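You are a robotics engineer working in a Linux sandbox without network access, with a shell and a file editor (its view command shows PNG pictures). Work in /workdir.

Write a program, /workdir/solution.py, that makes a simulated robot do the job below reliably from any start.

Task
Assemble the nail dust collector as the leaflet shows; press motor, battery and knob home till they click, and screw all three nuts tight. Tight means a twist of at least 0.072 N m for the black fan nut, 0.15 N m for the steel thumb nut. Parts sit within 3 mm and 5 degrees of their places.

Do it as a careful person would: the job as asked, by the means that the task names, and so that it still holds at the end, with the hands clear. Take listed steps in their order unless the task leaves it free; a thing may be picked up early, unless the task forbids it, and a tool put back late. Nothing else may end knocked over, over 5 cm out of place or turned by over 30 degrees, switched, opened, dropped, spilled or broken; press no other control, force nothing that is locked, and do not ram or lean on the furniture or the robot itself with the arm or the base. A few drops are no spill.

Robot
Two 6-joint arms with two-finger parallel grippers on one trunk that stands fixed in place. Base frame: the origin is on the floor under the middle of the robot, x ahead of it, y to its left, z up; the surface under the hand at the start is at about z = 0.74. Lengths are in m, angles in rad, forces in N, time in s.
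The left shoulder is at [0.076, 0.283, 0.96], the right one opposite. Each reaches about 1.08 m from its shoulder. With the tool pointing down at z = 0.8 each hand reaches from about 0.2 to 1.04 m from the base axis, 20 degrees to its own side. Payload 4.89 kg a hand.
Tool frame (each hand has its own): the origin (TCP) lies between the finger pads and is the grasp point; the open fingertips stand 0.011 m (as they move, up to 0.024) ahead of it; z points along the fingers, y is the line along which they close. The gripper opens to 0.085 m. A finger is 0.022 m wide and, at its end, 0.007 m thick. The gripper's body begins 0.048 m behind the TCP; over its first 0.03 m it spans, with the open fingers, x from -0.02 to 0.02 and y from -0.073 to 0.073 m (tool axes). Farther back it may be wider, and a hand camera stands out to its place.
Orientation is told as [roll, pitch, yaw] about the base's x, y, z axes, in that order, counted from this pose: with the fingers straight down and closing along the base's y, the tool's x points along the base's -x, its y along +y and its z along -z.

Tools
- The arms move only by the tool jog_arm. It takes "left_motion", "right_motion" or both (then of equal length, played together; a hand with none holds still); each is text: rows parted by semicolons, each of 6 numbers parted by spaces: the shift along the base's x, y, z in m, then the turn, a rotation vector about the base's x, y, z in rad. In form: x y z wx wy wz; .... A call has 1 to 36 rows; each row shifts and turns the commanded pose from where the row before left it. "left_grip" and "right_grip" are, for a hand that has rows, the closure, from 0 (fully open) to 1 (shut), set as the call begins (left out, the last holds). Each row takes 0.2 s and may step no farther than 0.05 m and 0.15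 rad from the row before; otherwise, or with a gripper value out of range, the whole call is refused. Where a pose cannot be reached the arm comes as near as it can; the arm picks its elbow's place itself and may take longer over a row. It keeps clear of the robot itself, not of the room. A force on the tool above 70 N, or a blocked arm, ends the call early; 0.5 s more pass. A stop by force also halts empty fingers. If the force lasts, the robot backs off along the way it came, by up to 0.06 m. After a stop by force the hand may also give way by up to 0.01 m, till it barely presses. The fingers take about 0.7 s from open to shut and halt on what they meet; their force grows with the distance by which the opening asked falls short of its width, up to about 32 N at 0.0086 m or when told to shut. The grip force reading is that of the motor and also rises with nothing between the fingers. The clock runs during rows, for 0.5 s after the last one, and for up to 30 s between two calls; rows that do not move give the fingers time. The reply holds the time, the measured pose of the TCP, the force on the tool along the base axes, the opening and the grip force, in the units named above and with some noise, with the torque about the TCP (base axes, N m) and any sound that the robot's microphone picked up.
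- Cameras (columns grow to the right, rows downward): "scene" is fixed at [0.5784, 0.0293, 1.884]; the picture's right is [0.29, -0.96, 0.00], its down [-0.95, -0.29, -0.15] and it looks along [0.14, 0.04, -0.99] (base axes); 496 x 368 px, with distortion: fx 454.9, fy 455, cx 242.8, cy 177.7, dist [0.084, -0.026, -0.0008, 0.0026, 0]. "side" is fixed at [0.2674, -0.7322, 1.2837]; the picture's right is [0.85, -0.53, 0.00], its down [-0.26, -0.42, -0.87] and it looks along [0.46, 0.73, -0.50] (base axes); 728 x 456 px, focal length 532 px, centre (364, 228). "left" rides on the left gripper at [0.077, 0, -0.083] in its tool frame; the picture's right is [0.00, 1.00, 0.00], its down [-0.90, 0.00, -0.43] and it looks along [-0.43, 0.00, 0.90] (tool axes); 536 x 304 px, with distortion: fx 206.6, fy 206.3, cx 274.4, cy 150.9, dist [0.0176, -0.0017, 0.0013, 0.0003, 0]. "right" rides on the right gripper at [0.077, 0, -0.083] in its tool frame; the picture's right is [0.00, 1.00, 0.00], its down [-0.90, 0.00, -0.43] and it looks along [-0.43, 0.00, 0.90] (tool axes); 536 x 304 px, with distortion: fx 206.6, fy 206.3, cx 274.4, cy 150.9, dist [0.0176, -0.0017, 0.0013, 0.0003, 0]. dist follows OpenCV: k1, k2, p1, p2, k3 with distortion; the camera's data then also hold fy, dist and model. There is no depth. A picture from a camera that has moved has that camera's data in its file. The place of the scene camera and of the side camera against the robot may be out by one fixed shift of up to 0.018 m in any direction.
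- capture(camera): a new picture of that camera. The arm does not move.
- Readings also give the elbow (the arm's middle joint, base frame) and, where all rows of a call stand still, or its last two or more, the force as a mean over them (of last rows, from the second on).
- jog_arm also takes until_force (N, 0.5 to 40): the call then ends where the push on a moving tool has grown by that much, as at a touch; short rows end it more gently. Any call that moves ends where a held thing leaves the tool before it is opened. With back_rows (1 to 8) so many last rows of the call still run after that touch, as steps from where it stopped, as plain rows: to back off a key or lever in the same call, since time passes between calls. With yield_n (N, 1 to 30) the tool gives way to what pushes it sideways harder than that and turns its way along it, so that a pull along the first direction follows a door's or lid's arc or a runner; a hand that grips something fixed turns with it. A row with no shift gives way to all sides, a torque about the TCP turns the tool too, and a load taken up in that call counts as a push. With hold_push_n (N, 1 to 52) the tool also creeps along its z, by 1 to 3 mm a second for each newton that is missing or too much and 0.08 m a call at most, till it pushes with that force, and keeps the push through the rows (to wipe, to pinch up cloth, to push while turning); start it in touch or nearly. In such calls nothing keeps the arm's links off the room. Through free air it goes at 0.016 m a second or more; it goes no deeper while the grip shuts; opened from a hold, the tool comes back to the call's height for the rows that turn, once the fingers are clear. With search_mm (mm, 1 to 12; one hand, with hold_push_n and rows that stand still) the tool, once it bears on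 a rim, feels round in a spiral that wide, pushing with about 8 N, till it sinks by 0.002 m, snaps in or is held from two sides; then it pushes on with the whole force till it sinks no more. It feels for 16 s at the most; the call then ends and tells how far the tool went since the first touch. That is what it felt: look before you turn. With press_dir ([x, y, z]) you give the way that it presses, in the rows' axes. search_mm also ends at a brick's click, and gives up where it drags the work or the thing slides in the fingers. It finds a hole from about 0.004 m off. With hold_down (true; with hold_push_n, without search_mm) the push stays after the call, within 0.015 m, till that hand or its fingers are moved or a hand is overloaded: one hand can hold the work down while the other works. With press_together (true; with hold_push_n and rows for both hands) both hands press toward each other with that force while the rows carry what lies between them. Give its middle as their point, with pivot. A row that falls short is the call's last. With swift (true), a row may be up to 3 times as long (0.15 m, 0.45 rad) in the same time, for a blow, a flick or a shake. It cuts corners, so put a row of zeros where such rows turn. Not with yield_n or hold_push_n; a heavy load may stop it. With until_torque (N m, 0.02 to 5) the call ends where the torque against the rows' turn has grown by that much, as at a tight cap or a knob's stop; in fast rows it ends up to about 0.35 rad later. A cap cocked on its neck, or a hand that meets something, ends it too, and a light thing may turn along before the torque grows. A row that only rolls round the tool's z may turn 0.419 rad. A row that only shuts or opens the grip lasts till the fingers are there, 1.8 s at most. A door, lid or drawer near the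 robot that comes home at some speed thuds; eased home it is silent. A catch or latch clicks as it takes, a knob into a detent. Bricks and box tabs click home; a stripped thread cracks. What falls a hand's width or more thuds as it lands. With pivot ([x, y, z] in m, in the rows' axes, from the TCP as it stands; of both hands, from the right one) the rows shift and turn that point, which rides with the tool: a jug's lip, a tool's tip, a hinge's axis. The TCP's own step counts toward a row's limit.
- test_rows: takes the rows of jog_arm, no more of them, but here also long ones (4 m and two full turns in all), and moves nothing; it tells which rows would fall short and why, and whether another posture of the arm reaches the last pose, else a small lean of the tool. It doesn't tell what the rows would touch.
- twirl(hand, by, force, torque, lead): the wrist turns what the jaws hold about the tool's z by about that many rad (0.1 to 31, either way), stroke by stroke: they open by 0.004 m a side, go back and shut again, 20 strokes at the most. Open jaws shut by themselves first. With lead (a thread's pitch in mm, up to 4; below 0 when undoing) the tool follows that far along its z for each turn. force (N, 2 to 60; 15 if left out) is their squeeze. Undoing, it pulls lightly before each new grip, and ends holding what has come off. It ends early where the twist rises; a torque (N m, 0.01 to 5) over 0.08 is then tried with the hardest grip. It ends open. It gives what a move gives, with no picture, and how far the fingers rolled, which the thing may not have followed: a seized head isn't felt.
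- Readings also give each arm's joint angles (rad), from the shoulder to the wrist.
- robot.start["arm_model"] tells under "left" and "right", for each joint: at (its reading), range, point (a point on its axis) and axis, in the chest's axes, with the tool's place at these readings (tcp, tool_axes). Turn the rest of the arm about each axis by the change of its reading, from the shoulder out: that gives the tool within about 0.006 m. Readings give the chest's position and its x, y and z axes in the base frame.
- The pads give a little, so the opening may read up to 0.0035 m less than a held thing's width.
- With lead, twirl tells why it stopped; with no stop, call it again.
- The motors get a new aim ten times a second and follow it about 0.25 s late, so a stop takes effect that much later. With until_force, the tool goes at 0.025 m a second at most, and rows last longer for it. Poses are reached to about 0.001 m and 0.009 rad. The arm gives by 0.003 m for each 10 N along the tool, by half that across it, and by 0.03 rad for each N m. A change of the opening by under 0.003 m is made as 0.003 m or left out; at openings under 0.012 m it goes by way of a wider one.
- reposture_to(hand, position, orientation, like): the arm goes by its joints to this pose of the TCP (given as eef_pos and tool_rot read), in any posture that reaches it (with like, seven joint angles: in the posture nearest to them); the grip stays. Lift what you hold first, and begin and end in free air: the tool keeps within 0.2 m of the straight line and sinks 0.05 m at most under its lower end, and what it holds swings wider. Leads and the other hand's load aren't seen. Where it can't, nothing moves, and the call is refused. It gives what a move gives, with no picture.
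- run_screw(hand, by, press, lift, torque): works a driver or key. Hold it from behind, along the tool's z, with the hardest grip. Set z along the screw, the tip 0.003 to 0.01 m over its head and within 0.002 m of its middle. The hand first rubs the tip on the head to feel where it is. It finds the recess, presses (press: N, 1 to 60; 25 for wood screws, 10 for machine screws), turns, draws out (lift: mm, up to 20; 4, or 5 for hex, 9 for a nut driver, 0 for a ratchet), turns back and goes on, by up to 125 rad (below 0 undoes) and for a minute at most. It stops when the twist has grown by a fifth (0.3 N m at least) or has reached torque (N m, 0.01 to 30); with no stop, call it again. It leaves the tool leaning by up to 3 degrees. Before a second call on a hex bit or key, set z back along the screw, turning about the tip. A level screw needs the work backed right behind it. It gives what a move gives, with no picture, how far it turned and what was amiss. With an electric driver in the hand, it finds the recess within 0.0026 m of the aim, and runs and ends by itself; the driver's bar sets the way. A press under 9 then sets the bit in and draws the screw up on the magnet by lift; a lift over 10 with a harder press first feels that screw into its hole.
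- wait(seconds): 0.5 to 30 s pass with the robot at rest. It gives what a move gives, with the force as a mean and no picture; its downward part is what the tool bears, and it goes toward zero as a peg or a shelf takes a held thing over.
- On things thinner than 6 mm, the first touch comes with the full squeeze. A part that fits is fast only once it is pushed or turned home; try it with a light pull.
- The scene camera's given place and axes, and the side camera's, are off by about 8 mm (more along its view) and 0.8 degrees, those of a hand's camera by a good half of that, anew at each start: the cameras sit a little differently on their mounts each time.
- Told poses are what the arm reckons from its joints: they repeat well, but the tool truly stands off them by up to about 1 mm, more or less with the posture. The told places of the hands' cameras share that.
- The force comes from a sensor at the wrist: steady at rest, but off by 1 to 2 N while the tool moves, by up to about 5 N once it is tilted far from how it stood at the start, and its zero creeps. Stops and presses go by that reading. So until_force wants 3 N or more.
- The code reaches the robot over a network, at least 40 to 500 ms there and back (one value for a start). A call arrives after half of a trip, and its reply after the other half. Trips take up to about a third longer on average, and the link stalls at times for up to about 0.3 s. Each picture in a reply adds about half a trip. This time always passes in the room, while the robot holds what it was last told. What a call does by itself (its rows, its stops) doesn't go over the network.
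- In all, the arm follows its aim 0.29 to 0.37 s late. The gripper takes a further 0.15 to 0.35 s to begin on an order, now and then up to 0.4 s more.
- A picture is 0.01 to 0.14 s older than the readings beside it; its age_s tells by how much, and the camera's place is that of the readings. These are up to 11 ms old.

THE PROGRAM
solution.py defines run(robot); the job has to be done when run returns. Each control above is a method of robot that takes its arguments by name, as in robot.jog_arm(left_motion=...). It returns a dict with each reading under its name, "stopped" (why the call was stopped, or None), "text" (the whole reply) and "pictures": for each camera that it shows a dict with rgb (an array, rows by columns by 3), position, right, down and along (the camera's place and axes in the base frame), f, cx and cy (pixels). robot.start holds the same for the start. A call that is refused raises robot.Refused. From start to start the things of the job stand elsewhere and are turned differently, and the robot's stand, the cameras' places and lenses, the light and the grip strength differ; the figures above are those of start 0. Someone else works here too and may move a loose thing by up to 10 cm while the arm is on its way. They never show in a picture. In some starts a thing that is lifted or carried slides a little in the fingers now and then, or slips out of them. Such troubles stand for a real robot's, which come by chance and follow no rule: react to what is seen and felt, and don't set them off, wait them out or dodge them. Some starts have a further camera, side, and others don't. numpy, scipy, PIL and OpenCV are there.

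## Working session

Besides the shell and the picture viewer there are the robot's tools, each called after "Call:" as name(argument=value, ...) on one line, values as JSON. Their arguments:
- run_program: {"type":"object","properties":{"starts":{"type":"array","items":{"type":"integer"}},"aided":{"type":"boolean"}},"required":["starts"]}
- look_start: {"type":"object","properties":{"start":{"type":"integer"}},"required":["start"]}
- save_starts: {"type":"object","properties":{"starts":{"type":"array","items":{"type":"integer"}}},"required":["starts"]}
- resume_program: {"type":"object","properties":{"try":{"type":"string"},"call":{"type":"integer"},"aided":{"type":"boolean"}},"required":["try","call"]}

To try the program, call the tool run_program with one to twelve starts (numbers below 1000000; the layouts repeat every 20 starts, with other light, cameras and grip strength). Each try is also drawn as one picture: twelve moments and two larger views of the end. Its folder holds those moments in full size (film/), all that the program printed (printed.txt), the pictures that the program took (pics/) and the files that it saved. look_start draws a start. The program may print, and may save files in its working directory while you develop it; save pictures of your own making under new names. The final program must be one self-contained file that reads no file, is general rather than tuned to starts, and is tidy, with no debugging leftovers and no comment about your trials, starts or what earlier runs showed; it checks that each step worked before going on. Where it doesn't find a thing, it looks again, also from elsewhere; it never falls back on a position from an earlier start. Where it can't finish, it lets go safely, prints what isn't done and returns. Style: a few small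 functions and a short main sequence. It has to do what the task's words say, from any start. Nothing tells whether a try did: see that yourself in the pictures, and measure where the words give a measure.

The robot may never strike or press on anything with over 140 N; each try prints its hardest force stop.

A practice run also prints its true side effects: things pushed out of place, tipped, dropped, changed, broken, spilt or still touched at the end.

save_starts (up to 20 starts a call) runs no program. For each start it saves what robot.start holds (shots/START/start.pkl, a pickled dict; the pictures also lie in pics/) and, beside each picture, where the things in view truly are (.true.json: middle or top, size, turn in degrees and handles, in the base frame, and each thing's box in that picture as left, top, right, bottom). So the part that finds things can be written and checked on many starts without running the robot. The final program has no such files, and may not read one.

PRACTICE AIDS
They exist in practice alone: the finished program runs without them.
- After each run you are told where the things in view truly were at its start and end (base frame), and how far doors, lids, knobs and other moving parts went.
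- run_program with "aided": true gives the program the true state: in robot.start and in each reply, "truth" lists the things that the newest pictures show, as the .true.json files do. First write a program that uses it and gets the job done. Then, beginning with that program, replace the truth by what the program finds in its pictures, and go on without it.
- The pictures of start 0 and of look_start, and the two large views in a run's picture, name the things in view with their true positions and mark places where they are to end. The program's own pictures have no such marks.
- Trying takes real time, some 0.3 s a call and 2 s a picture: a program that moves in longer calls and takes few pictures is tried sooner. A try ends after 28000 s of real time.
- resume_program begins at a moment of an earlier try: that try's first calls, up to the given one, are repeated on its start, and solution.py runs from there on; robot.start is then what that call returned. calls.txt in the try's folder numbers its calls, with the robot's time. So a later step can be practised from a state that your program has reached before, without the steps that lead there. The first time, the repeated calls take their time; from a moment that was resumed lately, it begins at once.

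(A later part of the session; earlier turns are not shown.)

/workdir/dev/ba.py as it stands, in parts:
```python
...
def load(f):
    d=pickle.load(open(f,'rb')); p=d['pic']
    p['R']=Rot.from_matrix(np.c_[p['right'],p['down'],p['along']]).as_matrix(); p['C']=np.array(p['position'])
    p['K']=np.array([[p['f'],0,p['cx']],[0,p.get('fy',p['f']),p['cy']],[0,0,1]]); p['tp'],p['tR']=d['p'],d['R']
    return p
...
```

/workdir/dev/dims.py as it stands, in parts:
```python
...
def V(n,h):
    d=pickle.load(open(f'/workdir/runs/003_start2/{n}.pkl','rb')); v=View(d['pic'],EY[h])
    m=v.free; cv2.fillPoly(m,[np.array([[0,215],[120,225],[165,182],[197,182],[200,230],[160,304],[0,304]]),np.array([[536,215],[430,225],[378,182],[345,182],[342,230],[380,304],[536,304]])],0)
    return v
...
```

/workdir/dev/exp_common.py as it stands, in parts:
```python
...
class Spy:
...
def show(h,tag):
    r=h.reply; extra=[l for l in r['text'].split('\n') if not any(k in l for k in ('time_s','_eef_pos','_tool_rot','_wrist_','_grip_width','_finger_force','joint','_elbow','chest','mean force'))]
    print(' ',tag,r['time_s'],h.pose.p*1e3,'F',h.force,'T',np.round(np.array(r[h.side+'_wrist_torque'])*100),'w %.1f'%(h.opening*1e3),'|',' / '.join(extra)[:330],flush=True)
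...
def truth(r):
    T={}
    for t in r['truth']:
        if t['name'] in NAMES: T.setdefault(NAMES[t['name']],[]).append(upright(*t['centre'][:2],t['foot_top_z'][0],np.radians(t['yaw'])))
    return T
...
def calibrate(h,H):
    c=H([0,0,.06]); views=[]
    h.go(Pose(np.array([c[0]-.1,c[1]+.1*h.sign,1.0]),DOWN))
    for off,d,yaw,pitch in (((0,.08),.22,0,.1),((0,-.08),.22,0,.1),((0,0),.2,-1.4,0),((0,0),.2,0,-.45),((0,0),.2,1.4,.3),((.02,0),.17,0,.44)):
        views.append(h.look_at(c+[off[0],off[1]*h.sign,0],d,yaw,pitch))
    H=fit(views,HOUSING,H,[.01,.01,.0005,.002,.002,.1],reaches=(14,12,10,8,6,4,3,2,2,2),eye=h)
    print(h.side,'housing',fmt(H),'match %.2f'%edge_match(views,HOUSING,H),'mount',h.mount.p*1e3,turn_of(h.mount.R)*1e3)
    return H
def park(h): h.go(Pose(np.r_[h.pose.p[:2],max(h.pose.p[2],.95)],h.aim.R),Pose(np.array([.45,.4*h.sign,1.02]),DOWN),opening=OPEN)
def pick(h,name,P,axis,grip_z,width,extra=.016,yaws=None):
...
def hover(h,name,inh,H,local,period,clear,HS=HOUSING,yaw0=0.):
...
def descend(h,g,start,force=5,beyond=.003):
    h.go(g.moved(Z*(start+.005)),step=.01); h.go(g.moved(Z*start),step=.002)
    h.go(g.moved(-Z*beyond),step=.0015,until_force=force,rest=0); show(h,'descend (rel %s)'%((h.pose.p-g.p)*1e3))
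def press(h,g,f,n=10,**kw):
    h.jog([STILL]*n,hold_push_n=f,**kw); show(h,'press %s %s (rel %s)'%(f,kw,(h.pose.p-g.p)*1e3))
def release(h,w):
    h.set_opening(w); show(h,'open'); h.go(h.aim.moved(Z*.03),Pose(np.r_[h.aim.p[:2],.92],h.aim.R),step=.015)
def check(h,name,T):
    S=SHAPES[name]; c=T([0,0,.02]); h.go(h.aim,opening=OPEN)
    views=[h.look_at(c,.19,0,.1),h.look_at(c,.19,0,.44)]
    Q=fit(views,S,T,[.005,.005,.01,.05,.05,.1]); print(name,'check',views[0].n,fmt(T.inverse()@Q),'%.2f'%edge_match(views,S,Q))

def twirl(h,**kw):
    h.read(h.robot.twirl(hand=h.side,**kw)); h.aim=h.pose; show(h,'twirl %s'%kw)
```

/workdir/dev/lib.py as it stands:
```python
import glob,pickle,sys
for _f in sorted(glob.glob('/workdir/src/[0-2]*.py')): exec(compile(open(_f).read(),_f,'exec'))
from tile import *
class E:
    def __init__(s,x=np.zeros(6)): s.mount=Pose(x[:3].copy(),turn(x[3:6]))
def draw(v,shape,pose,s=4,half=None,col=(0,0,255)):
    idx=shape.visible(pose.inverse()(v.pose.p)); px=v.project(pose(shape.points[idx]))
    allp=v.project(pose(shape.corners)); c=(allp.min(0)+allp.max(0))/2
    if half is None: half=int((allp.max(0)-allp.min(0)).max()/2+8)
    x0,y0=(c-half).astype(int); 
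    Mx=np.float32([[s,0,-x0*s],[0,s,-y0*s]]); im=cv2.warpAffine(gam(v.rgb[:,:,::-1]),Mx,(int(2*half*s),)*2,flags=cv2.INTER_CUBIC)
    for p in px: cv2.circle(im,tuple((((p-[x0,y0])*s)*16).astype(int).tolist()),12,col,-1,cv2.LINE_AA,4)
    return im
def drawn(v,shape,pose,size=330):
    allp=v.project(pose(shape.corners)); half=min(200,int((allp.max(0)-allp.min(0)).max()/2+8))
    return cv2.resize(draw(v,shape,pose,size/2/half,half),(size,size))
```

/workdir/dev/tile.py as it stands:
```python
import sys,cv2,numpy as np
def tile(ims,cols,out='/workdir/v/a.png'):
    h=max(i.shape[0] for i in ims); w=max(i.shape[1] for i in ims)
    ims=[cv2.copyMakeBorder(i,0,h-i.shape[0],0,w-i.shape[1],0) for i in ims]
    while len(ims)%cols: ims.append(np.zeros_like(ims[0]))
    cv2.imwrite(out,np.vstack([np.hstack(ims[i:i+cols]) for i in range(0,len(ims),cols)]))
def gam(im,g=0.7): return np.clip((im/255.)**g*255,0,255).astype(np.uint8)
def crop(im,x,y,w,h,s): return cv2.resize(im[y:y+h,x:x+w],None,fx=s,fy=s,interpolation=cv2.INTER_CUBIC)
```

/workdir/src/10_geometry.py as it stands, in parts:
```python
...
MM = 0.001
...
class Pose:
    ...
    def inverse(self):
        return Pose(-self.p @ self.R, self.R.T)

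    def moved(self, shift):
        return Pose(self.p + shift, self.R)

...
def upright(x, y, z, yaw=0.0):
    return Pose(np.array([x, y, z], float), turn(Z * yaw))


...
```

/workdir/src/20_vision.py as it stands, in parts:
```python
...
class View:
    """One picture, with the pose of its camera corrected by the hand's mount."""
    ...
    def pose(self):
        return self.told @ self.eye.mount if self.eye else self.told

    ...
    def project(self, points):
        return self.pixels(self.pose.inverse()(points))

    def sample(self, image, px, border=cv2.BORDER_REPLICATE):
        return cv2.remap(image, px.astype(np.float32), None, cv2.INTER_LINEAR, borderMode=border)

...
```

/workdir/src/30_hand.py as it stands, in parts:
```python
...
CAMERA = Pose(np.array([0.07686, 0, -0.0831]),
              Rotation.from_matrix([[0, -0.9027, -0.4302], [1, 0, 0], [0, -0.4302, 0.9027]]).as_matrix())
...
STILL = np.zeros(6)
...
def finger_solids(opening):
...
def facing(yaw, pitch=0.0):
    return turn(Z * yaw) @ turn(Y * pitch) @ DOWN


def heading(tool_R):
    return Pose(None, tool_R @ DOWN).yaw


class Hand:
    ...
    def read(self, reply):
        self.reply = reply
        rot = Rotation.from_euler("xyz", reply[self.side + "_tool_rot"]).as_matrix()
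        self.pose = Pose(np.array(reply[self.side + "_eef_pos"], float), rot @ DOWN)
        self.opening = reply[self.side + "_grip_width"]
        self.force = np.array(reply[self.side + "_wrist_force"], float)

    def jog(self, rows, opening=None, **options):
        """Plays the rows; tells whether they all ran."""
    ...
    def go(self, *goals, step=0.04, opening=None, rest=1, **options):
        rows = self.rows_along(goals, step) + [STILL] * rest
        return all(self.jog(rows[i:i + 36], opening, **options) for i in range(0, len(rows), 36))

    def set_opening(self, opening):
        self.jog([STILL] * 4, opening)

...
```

View /workdir/runs/008_start2/film.png

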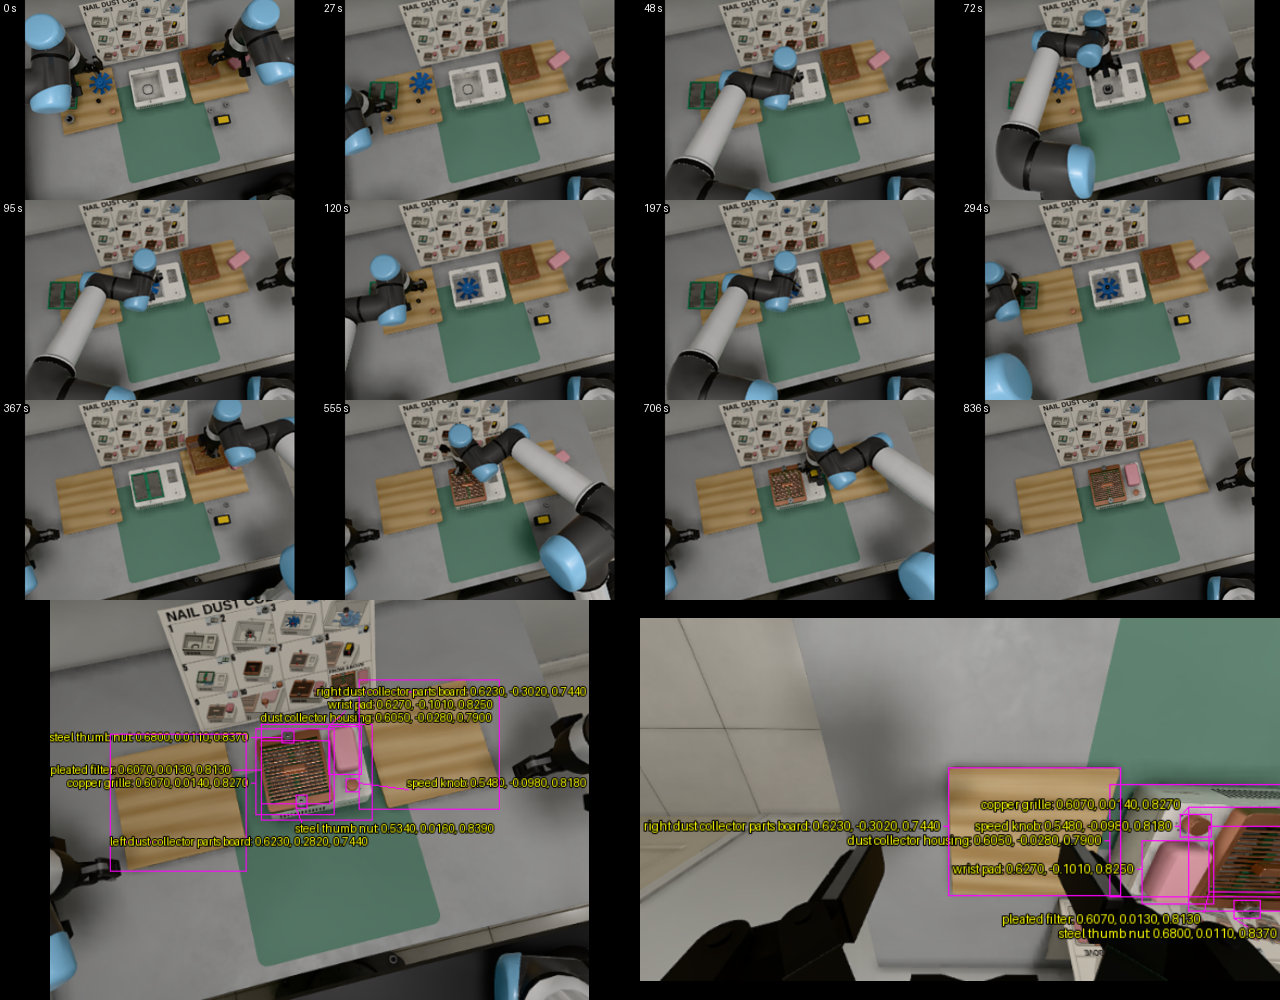

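```bash
cd /workdir/runs; for s in 2 10; do echo == $s; sed 's/; the commanded pose now.*//; s/: the force on the tool changed by as much as was asked//' 008_start$s/printed.txt | grep -E "heard|twirl|battery|descend|press 5" | grep -v knob | cut -c1-260; done | tail -32; grep -n -E "twirl" 008_start2/calls.txt; ls -la --time-style=full-iso 008_start2/view0{00,06,10,14,20,21,22,28,40,45,46,53,54,60,73}.pkl | awk '{printf "%s %s; ", substr($7,1,8),substr($9,16,3)}'; sed -n '/battery seen/,/battery check/p' 008_start2/printed.txt | grep open
```

```text
  twirl {'by': 31, 'lead': 0.8, 'torque': 0.2} 669.8 [533.5  16.4 860.5] F [-0.4 -0.6  0. ] T [ 9. -8.  1.] w 35.6 | fingers rolled: 17.802 / strokes: 7
battery seen [ 393.2 -268.5  738.7] y175.8 t0.0 match 0.56
  descend (rel [-0.   0.6 22.1]) 711.7 [ 626.5 -101.3  857.9] F [ 0.5  2.  -2.9] T [27.  1.  9.] w 38.0 | stopped in row 9 (right hand)
  descend (rel [-0.1  0.5 14. ]) 723.2 [ 626.5 -100.7  847.9] F [-0.4  0.1  1.4] T [ 4. -1.  0.] w 0.0 | stopped in row 4 (right hand)
battery check 60 [-0.3  0.8 10.6] y0.7 t3.0 0.41
  descend (rel [0.4 0.2 2.7]) 771.5 [ 626.7 -101.   837.6] F [-0.7 -1.   1.7] T [4. 2. 2.] w 56.1 | stopped in row 9 (right hand)
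  descend (rel [0.1 0.2 7.8]) 815.1 [548.3 -98.6 847.2] F [-1.  -0.2  1.2] T [ 12. -11.   1.] w 26.1 | stopped in row 6 (left hand)
  press 25 {} (rel [ 0.3  0.  -1.2]) 820.9 [548.5 -98.8 838.2] F [-5.9  7.2 25.3] T [27.  5.  0.] w 26.1 | heard: snap
== 10
  descend (rel [0.8 0.2 2.3]) 49.9 [630.5  24.6 778. ] F [0.3 0.7 0.8] T [-12.   5.   2.] w 38.0 | stopped in row 9 (left hand)
  press 25 {} (rel [ 1.1 -0.  -0.1]) 55.4 [630.8  24.4 775.6] F [-2.3  2.2 21.9] T [12.  8.  1.] w 38.0 | heard: snap
  descend (rel [ 0.1 -0.2  1.5]) 95.5 [630.1  24.5 793.5] F [-0.5 -0.3 -0.2] T [ 1. -5.  0.] w 25.5 | stopped in row 28 (left hand)
  descend (rel [-0.1 -0.1  5.8]) 136.2 [630.3  25.1 813. ] F [-0.5  0.1  0.1] T [ 1. -5. -1.] w 20.0 | stopped in row 8 (left hand)
  press 5 {} (rel [ 0.  -0.2  5.8]) 138.9 [630.4  25.  813. ] F [-1.2  0.4  4.2] T [11. -4. -2.] w 20.0 | 
  twirl {'by': 31, 'lead': 0.8, 'torque': 0.1} 202.0 [630.8  25.  811.9] F [-0.3  0.5 -0.1] T [-9. -5.  1.] w 29.6 | fingers rolled: 18.675 / strokes: 7
  twirl {'by': 31, 'lead': 0.8, 'torque': 0.1} 262.7 [630.4  24.9 810.2] F [0.6 0.5 0.3] T [-11.   7.   1.] w 29.6 | fingers rolled: 15.882 / strokes: 6
  descend (rel [-0.2 -0.2  1.6]) 305.1 [630.   24.7 837.9] F [0.  0.  0.7] T [ 4. -4.  4.] w 13.9 | stopped in row 12 (left hand)
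  descend (rel [ 0.5 -0.  -0.2]) 371.7 [631.1  24.7 855.8] F [ 0.7 -0.3  2.3] T [ 9. 16.  4.] w 13.9 | 
  descend (rel [0.3 0.  4.3]) 415.0 [703.9  21.2 860.2] F [ 0.7 -0.1  1.2] T [4. 9. 3.] w 24.1 | stopped in row 11 (right hand)
  press 5 {} (rel [0.2 0.  4.3]) 417.8 [703.8  21.2 860.2] F [2.9 0.1 3.7] T [-1.  4.  4.] w 24.1 | 
  twirl {'by': 31, 'lead': 0.8, 'torque': 0.2} 481.8 [703.7  21.8 857.8] F [ 0.5 -0.2  0.5] T [5. 7. 0.] w 35.7 | fingers rolled: 17.977 / strokes: 7
  twirl {'by': 31, 'lead': 0.8, 'torque': 0.2} 542.4 [703.6  21.5 856.4] F [ 0.3 -0.6  0.4] T [11.  5.  0.] w 35.7 | fingers rolled: 15.708 / strokes: 6
  descend (rel [ 0.2 -0.1  4.3]) 580.9 [558.1  27.6 860.4] F [ 0.6 -0.5  1.3] T [ 5. 12.  0.] w 24.1 | stopped in row 10 (right hand)
  press 5 {} (rel [ 0.2 -0.1  4.2]) 583.7 [558.1  27.6 860.3] F [-0.3 -1.1  5.5] T [ 6. 10.  0.] w 24.1 | 
  twirl {'by': 31, 'lead': 0.8, 'torque': 0.2} 647.4 [557.   27.9 858.1] F [ 0.8 -0.4  0.4] T [ 6. 12.  0.] w 35.7 | fingers rolled: 17.802 / strokes: 7
battery seen [ 431.3 -237.6  738.4] y84.1 t0.0 match 0.63
  descend (rel [ 0.2  0.8 16.3]) 684.8 [649.5 -90.6 851. ] F [ 0.3 -0.1 -1.4] T [13.  6.  2.] w 38.0 | stopped in row 11 (right hand)
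  descend (rel [-0.6  0.8 14.6]) 695.4 [648.7 -90.1 847.9] F [0.9 0.3 1.1] T [ 0. 14.  2.] w 0.0 | stopped in row 3 (right hand)
battery check 58 [ 0.3  1.4 -3.2] y0.2 t1.6 0.32
  descend (rel [-0.3  1.2  5.6]) 745.5 [648.9 -89.5 839.3] F [ 1.7  2.8 -1.5] T [20.  5. 14.] w 57.7 | stopped in row 6 (right hand)
  descend (rel [0.  0.3 7.2]) 787.1 [570.8 -86.8 846.2] F [ 0.7  0.5 -0.1] T [-1.  0.  3.] w 25.5 | stopped in row 6 (left hand)
  press 25 {} (rel [ 0.3  1.  -5.8]) 792.6 [571.1 -86.1 833.2] F [-0.9  4.1 24.7] T [ 9. 17.  1.] w 25.5 | heard: snap
81:81 197.4 s twirl
82:82 262.8 s twirl
169:169 491.3 s twirl
170:170 554.9 s twirl
200:200 669.8 s twirl
18:59:59 000; 19:00:40 006; 19:01:58 010; 19:02:29 014; 19:03:46 020; 19:04:02 021; 19:08:58 022; 19:10:28 028; 19:12:38 040; 19:13:16 045; 19:18:43 046; 19:19:28 053; 19:23:05 054; 19:25:48 060; 19:28:44 073;   open 714.0 [ 626.2 -102.2  858.9] F [-0.4 -0.3  0. ] T [ 5. -8.  0.] w 46.5 | 
  open 733.5 [ 626.7 -100.8  847.6] F [-7.9 -1.3 34.9] T [ 1. 26.  0.] w 0.0 | 
```

```bash
cd /workdir; cat >> dev/lib.py <<'E'
for _f in sorted(glob.glob('/workdir/src/3*.py')): exec(compile(open(_f).read(),_f,'exec'))
np.set_printoptions(suppress=True,precision=1,linewidth=170)
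def fmt(p): return '%s y%.1f t%.1f'%(p.p*1e3,np.degrees(p.yaw),np.degrees(p.tilt))
def LV(run,n,eye=None):
    d=pickle.load(open(f'/workdir/runs/{run}/view{n:03d}.pkl','rb')); p,R=d['told']
    if eye is None: eye=E(); eye.mount=Pose(*d['mount'])
    v=View(dict(rgb=d['rgb'],position=p,right=R[:,0],down=R[:,1],along=R[:,2],f=d['f'][0],fy=d['f'][1],cx=d['centre'][0],cy=d['centre'][1],dist=d['dist']),eye,opening=d['opening'])
    v.tool=v.told@CAMERA.inverse(); v.side=d['side']; v.n=n
    for solid in finger_solids(v.opening): cv2.fillConvexPoly(v.free,cv2.convexHull(v.project(v.tool(solid)).astype(np.int32)),0)
    v.free=cv2.erode(v.free,np.ones((5,5),np.uint8),borderValue=0)
    return v
def ortho(v,pose,z,w,h,s):
    Xg,Yg=np.meshgrid((np.arange(w)-w/2)*s,(h/2-np.arange(h))*s)
    return v.sample(v.rgb[:,:,::-1].copy(),v.project(pose(np.stack([Xg,Yg,0*Xg+z],-1).reshape(-1,3))).reshape(h,w,2))
E
cat > dev/t.py <<'E'
from lib import *
import dims
dims.EY[0].mount=E(np.load('dev/mountL.npy')).mount
vs=[dims.V('h%d'%k,0) for k in (0,2,3,4,5,6,8)]
H=upright(.6049,-.02963,.7396,np.radians(-92.23))@upright(.0724,.0236,0)
for z in range(30,48,2):
    o=np.array([ortho(v,H,z*MM,100,140,.0004).astype(float) for v in vs]); y=(o[...,2]-o[...,0]>45)
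    print(z,(y.sum(0)**2).sum(),end='; ')
ims=[cv2.resize(gam(LV('008_start2',k).rgb[30:290,120:420,::-1]),None,fx=1.6,fy=1.6) for k in (59,60,61,65,66,71)]
tile(ims,3)
E
./py dev/t.py
```

```text
30 9305; 32 10711; 34 12064; 36 13956; 38 15617; 40 17062; 42 16522; 44 14472; 46 12119; 
```

View /workdir/v/a.png

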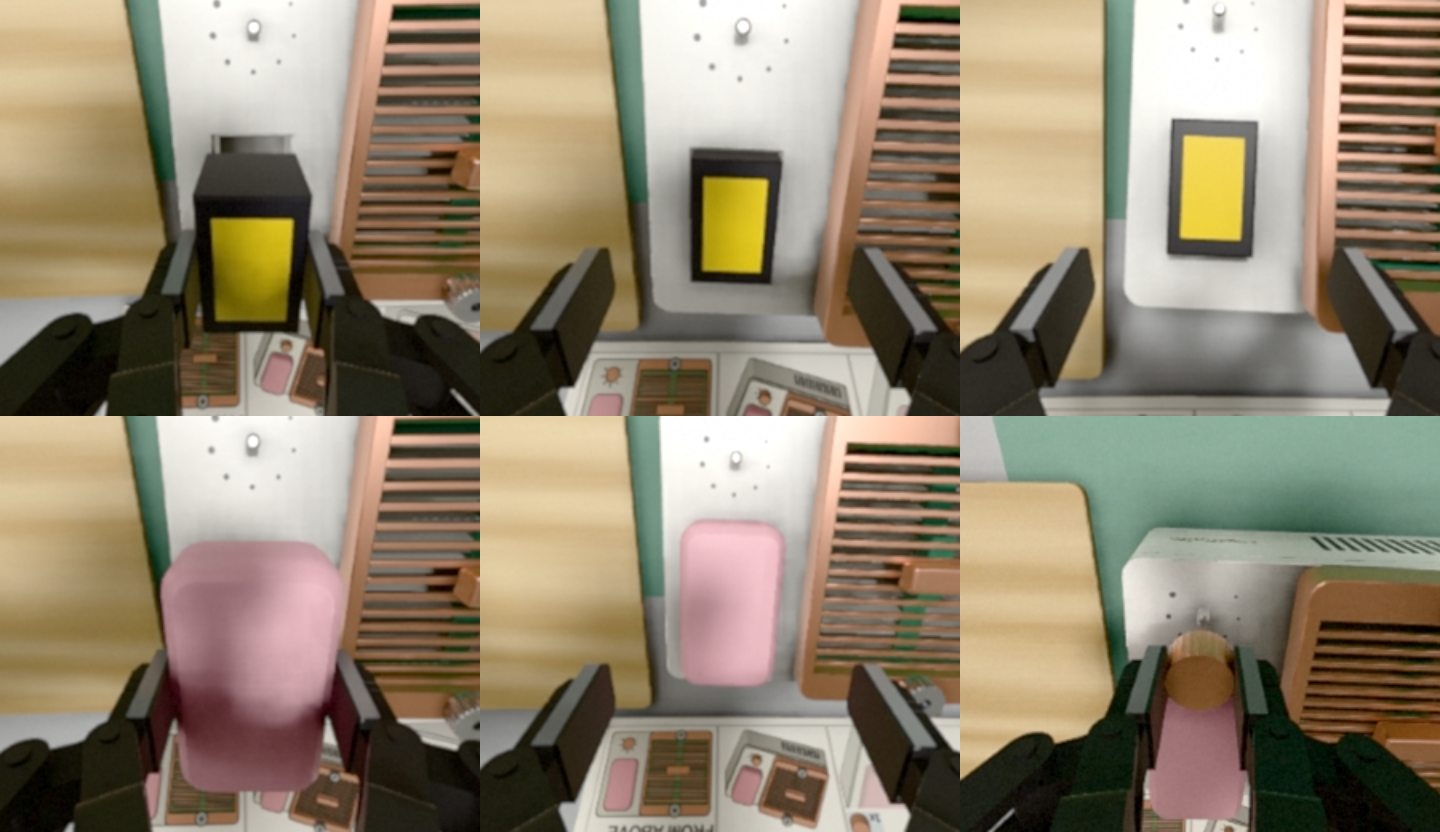

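```bash
cd /workdir; cat > dev/t.py <<'E'
from lib import *
import dims,itertools
dims.EY[0].mount=E(np.load('dev/mountL.npy')).mount
vs=[dims.V('h%d'%k,0) for k in (0,2,4,9,10)]
sift=cv2.SIFT_create(contrastThreshold=0.02); P=[]
for v in vs: v.k,v.d=sift.detectAndCompute(cv2.resize(v.rgb,None,fx=2,fy=2),None)
for a,b in itertools.combinations(vs,2):
    for m,n in cv2.BFMatcher().knnMatch(a.d,b.d,k=2):
        if m.distance<.7*n.distance:
            r=[v.pose.R@np.r_[(np.array(v.k[i].pt)/2-.25-v.centre)/v.f,1] for v,i in((a,m.queryIdx),(b,m.trainIdx))]
            t,res=np.linalg.lstsq(np.c_[r[0],-r[1]],b.pose.p-a.pose.p,rcond=None)[:2]
            if len(res) and res[0]<1e-6 and t.min()>.05: P.append(a.pose.p+t[0]*r[0])
P=np.array(P); P=P[(P[:,0]>.72)&(P[:,0]<1)&(P[:,2]>.745)&(abs(P[:,1])<.2)]
print(len(P)); 
for z in np.arange(.75,.95,.02):
    k=abs(P[:,2]-z)<.01
    if k.any(): print(round(z,2),k.sum(),round(np.median(P[k,0]),3))
v=View(pickle.load(open('shots/2/start.pkl','rb'))['pictures']['side'])
im=v.rgb[:,:,::-1].copy()
for y in(-.22,.2):
    for x,z in((.767,.74),(.96,1.005),(.96,.74),(.89,1.005)): cv2.circle(im,tuple(v.project(np.array([[x,y,z]]))[0].astype(int).tolist()),3,(0,0,255),-1)
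tile([im]+[pickle.load(open(f'shots/{s}/start.pkl','rb'))['pictures']['side']['rgb'][:,:,::-1] for s in (17,15,5)],2)
E
./py dev/t.py
```

```text
294
0.75 23 0.772
0.77 64 0.784
0.79 77 0.79
0.81 87 0.806
0.83 24 0.812
0.85 4 0.825
0.87 12 0.832
0.89 3 0.837
```

View /workdir/v/a.png

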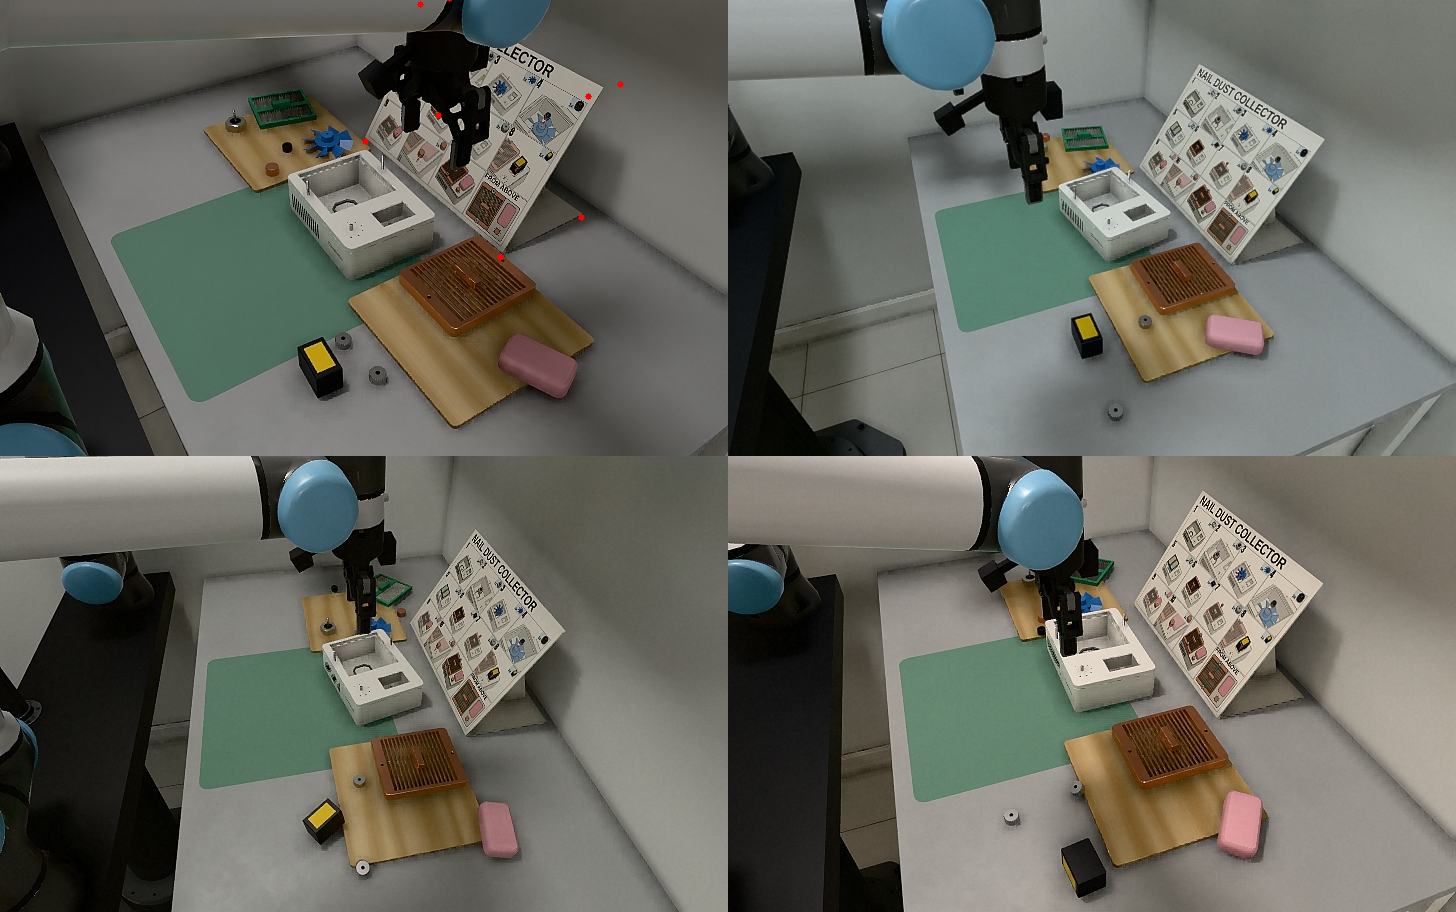

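```bash
cd /workdir; python3 - <<'E'
s=open('dev/exp_common.py').read()
s+='''
_read=Hand.read
def read(self,r):
    _read(self,r)
    if r.get('heard'): print('   HEARD',r['time_s'],repr(r['heard']),flush=True)
    elif 'heard' in r['text']: print('   HEARDTEXT',r['time_s'],list(r.keys()))
Hand.read=read
'''
open('dev/exp_common.py','w').write(s)
E
cat > dev/exp2.py <<'E'
def roll(h,by,step=.4,**kw):
    n=math.ceil(abs(by)/step); ax=h.aim.R[:,2]
    return h.jog([np.r_[0,0,0,ax*by/n]]*n,**kw)
def manual(h,w,lim=2.5,tq=.05):
    p0=h.pose.p.copy(); tot=0
    for k in range(12):
        y0=heading(h.pose.R)
        ok=roll(h,y0+lim,until_torque=tq); tot+=y0-heading(h.pose.R); show(h,'stroke %d tot %.1f'%(k,tot))
        if not ok: return
        h.jog([STILL]*2,w+.008); roll(h,-(lim-heading(h.aim.R)))
        h.go(Pose(p0-Z*(.0008*tot/2/np.pi+.0005),facing(lim)),rest=0); h.jog([STILL]*3,0); show(h,'  regrip')
def curve(h,w,n,step):
    h.set_opening(w+.008); roll(h,-(1.5-heading(h.aim.R))); h.set_opening(0); out=[]
    for k in range(n):
        h.jog([np.r_[0,0,0,h.aim.R[:,2]*step],STILL,STILL]); out.append((round(heading(h.pose.R),2),h.reply[h.side+'_wrist_torque'][2],round(h.force[2],1)))
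    print('curve',out)
def run(robot):
    robot=Spy(robot)
    L,R=Hand(robot,'left'),Hand(robot,'right'); T=truth(robot.start); x=round(T['housing'][0].p[0]*1000)
    if x==606:
        park(R); H=calibrate(L,T['housing'][0])
        inh=pick(L,'motor',T['motor'][0],(0,np.pi/2),.008,.038)
        loc=upright(-.042,0,.007); g=hover(L,'motor',inh,H,loc,np.pi/2,.07)
        descend(L,g,.012); press(L,g,15); press(L,g,30); L.go(L.aim.moved(Z*.008),step=.001,until_force=3); release(L,.046)
        inh=pick(L,'impeller',T['impeller'][0],None,.014,.025)
        loc=upright(-.042,0,.0165); g=hover(L,'impeller',inh,H,loc,0,.07)
        descend(L,g,.038); release(L,.034)
        inh=pick(L,'fan_nut',T['fan_nut'][0],None,.003,.02)
        loc=upright(-.042,0,.0425); g=hover(L,'fan_nut',inh,H,loc,0,.05,yaw0=2.4)
        descend(L,g,.014,beyond=.008); press(L,g,4); manual(L,.02); curve(L,.02,36,.08)
    elif x==629:
        park(L); HR=calibrate(R,T['housing'][0])
        inh=pick(R,'grille',T['grille'][0],(0,np.pi),.022,.0145)
        loc=upright(-.042,0,.070); g=hover(R,'grille',inh,HR,loc,np.pi,.045,yaw0=1.5)
        descend(R,g,.033); release(R,.026)
        for s,P in zip((-1,1),T['thumb_nut']):
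            inh=pick(R,'thumb_nut',P,None,.003,.024)
            loc=upright(-.042,s*.073,.090); g=hover(R,'thumb_nut',inh,HR,loc,0,.04,yaw0=2.4)
            descend(R,g,.014,beyond=.003); press(R,g,4); manual(R,.024)
            if s>0: twirl(R,by=6,lead=0.8,torque=0.2); print(R.reply['text'][-300:])
            curve(R,.024,30 if s<0 else 14,.08 if s<0 else .02); release(R,.036)
    else:
        park(L); HR=calibrate(R,T['housing'][0])
        P=T['battery'][0]
        inh=pick(R,'battery',P,(np.pi/2,np.pi),.033,.038)
        loc=upright(.0724,.0236,.040); g=hover(R,'battery',inh,HR,loc,np.pi,.05)
        print('battery rel yaw',np.degrees((HR.inverse()@g@inh).yaw))
        descend(R,g,.033,force=8,beyond=.002)
        for f in (5,10,15,20,30): press(R,g,f)
        release(R,.046); check(R,'battery',HR@loc)
        park(R); H=calibrate(L,HR)
        inh=pick(L,'motor',T['motor'][0],(0,np.pi/2),.008,.038)
        loc=upright(-.042+.0015,0.001,.007); g=hover(L,'motor',inh,H,loc,np.pi/2,.07)
        descend(L,g,.012); press(L,g,6); press(L,g,15,search_mm=4); press(L,g,30); release(L,.046)
        inh=pick(L,'impeller',T['impeller'][0],None,.014,.025)
        loc=upright(-.042+(.001 if x==600 else .002),0,.0165); g=hover(L,'impeller',inh,H,loc,0,.07)
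        descend(L,g,.038); press(L,g,5,search_mm=4); release(L,.034)
        inh=pick(L,'knob',T['knob'][0],None,.005,.026)
        loc=upright(.0721,-.0549+(.001 if x==600 else .002),.070); g=hover(L,'knob',inh,H,loc,0,.04)
        descend(L,g,.014); press(L,g,12,search_mm=4); press(L,g,25); release(L,.034); check(L,'knob',H@loc)
E
./mk dev/exp2.py
```

```text
(no output)
```

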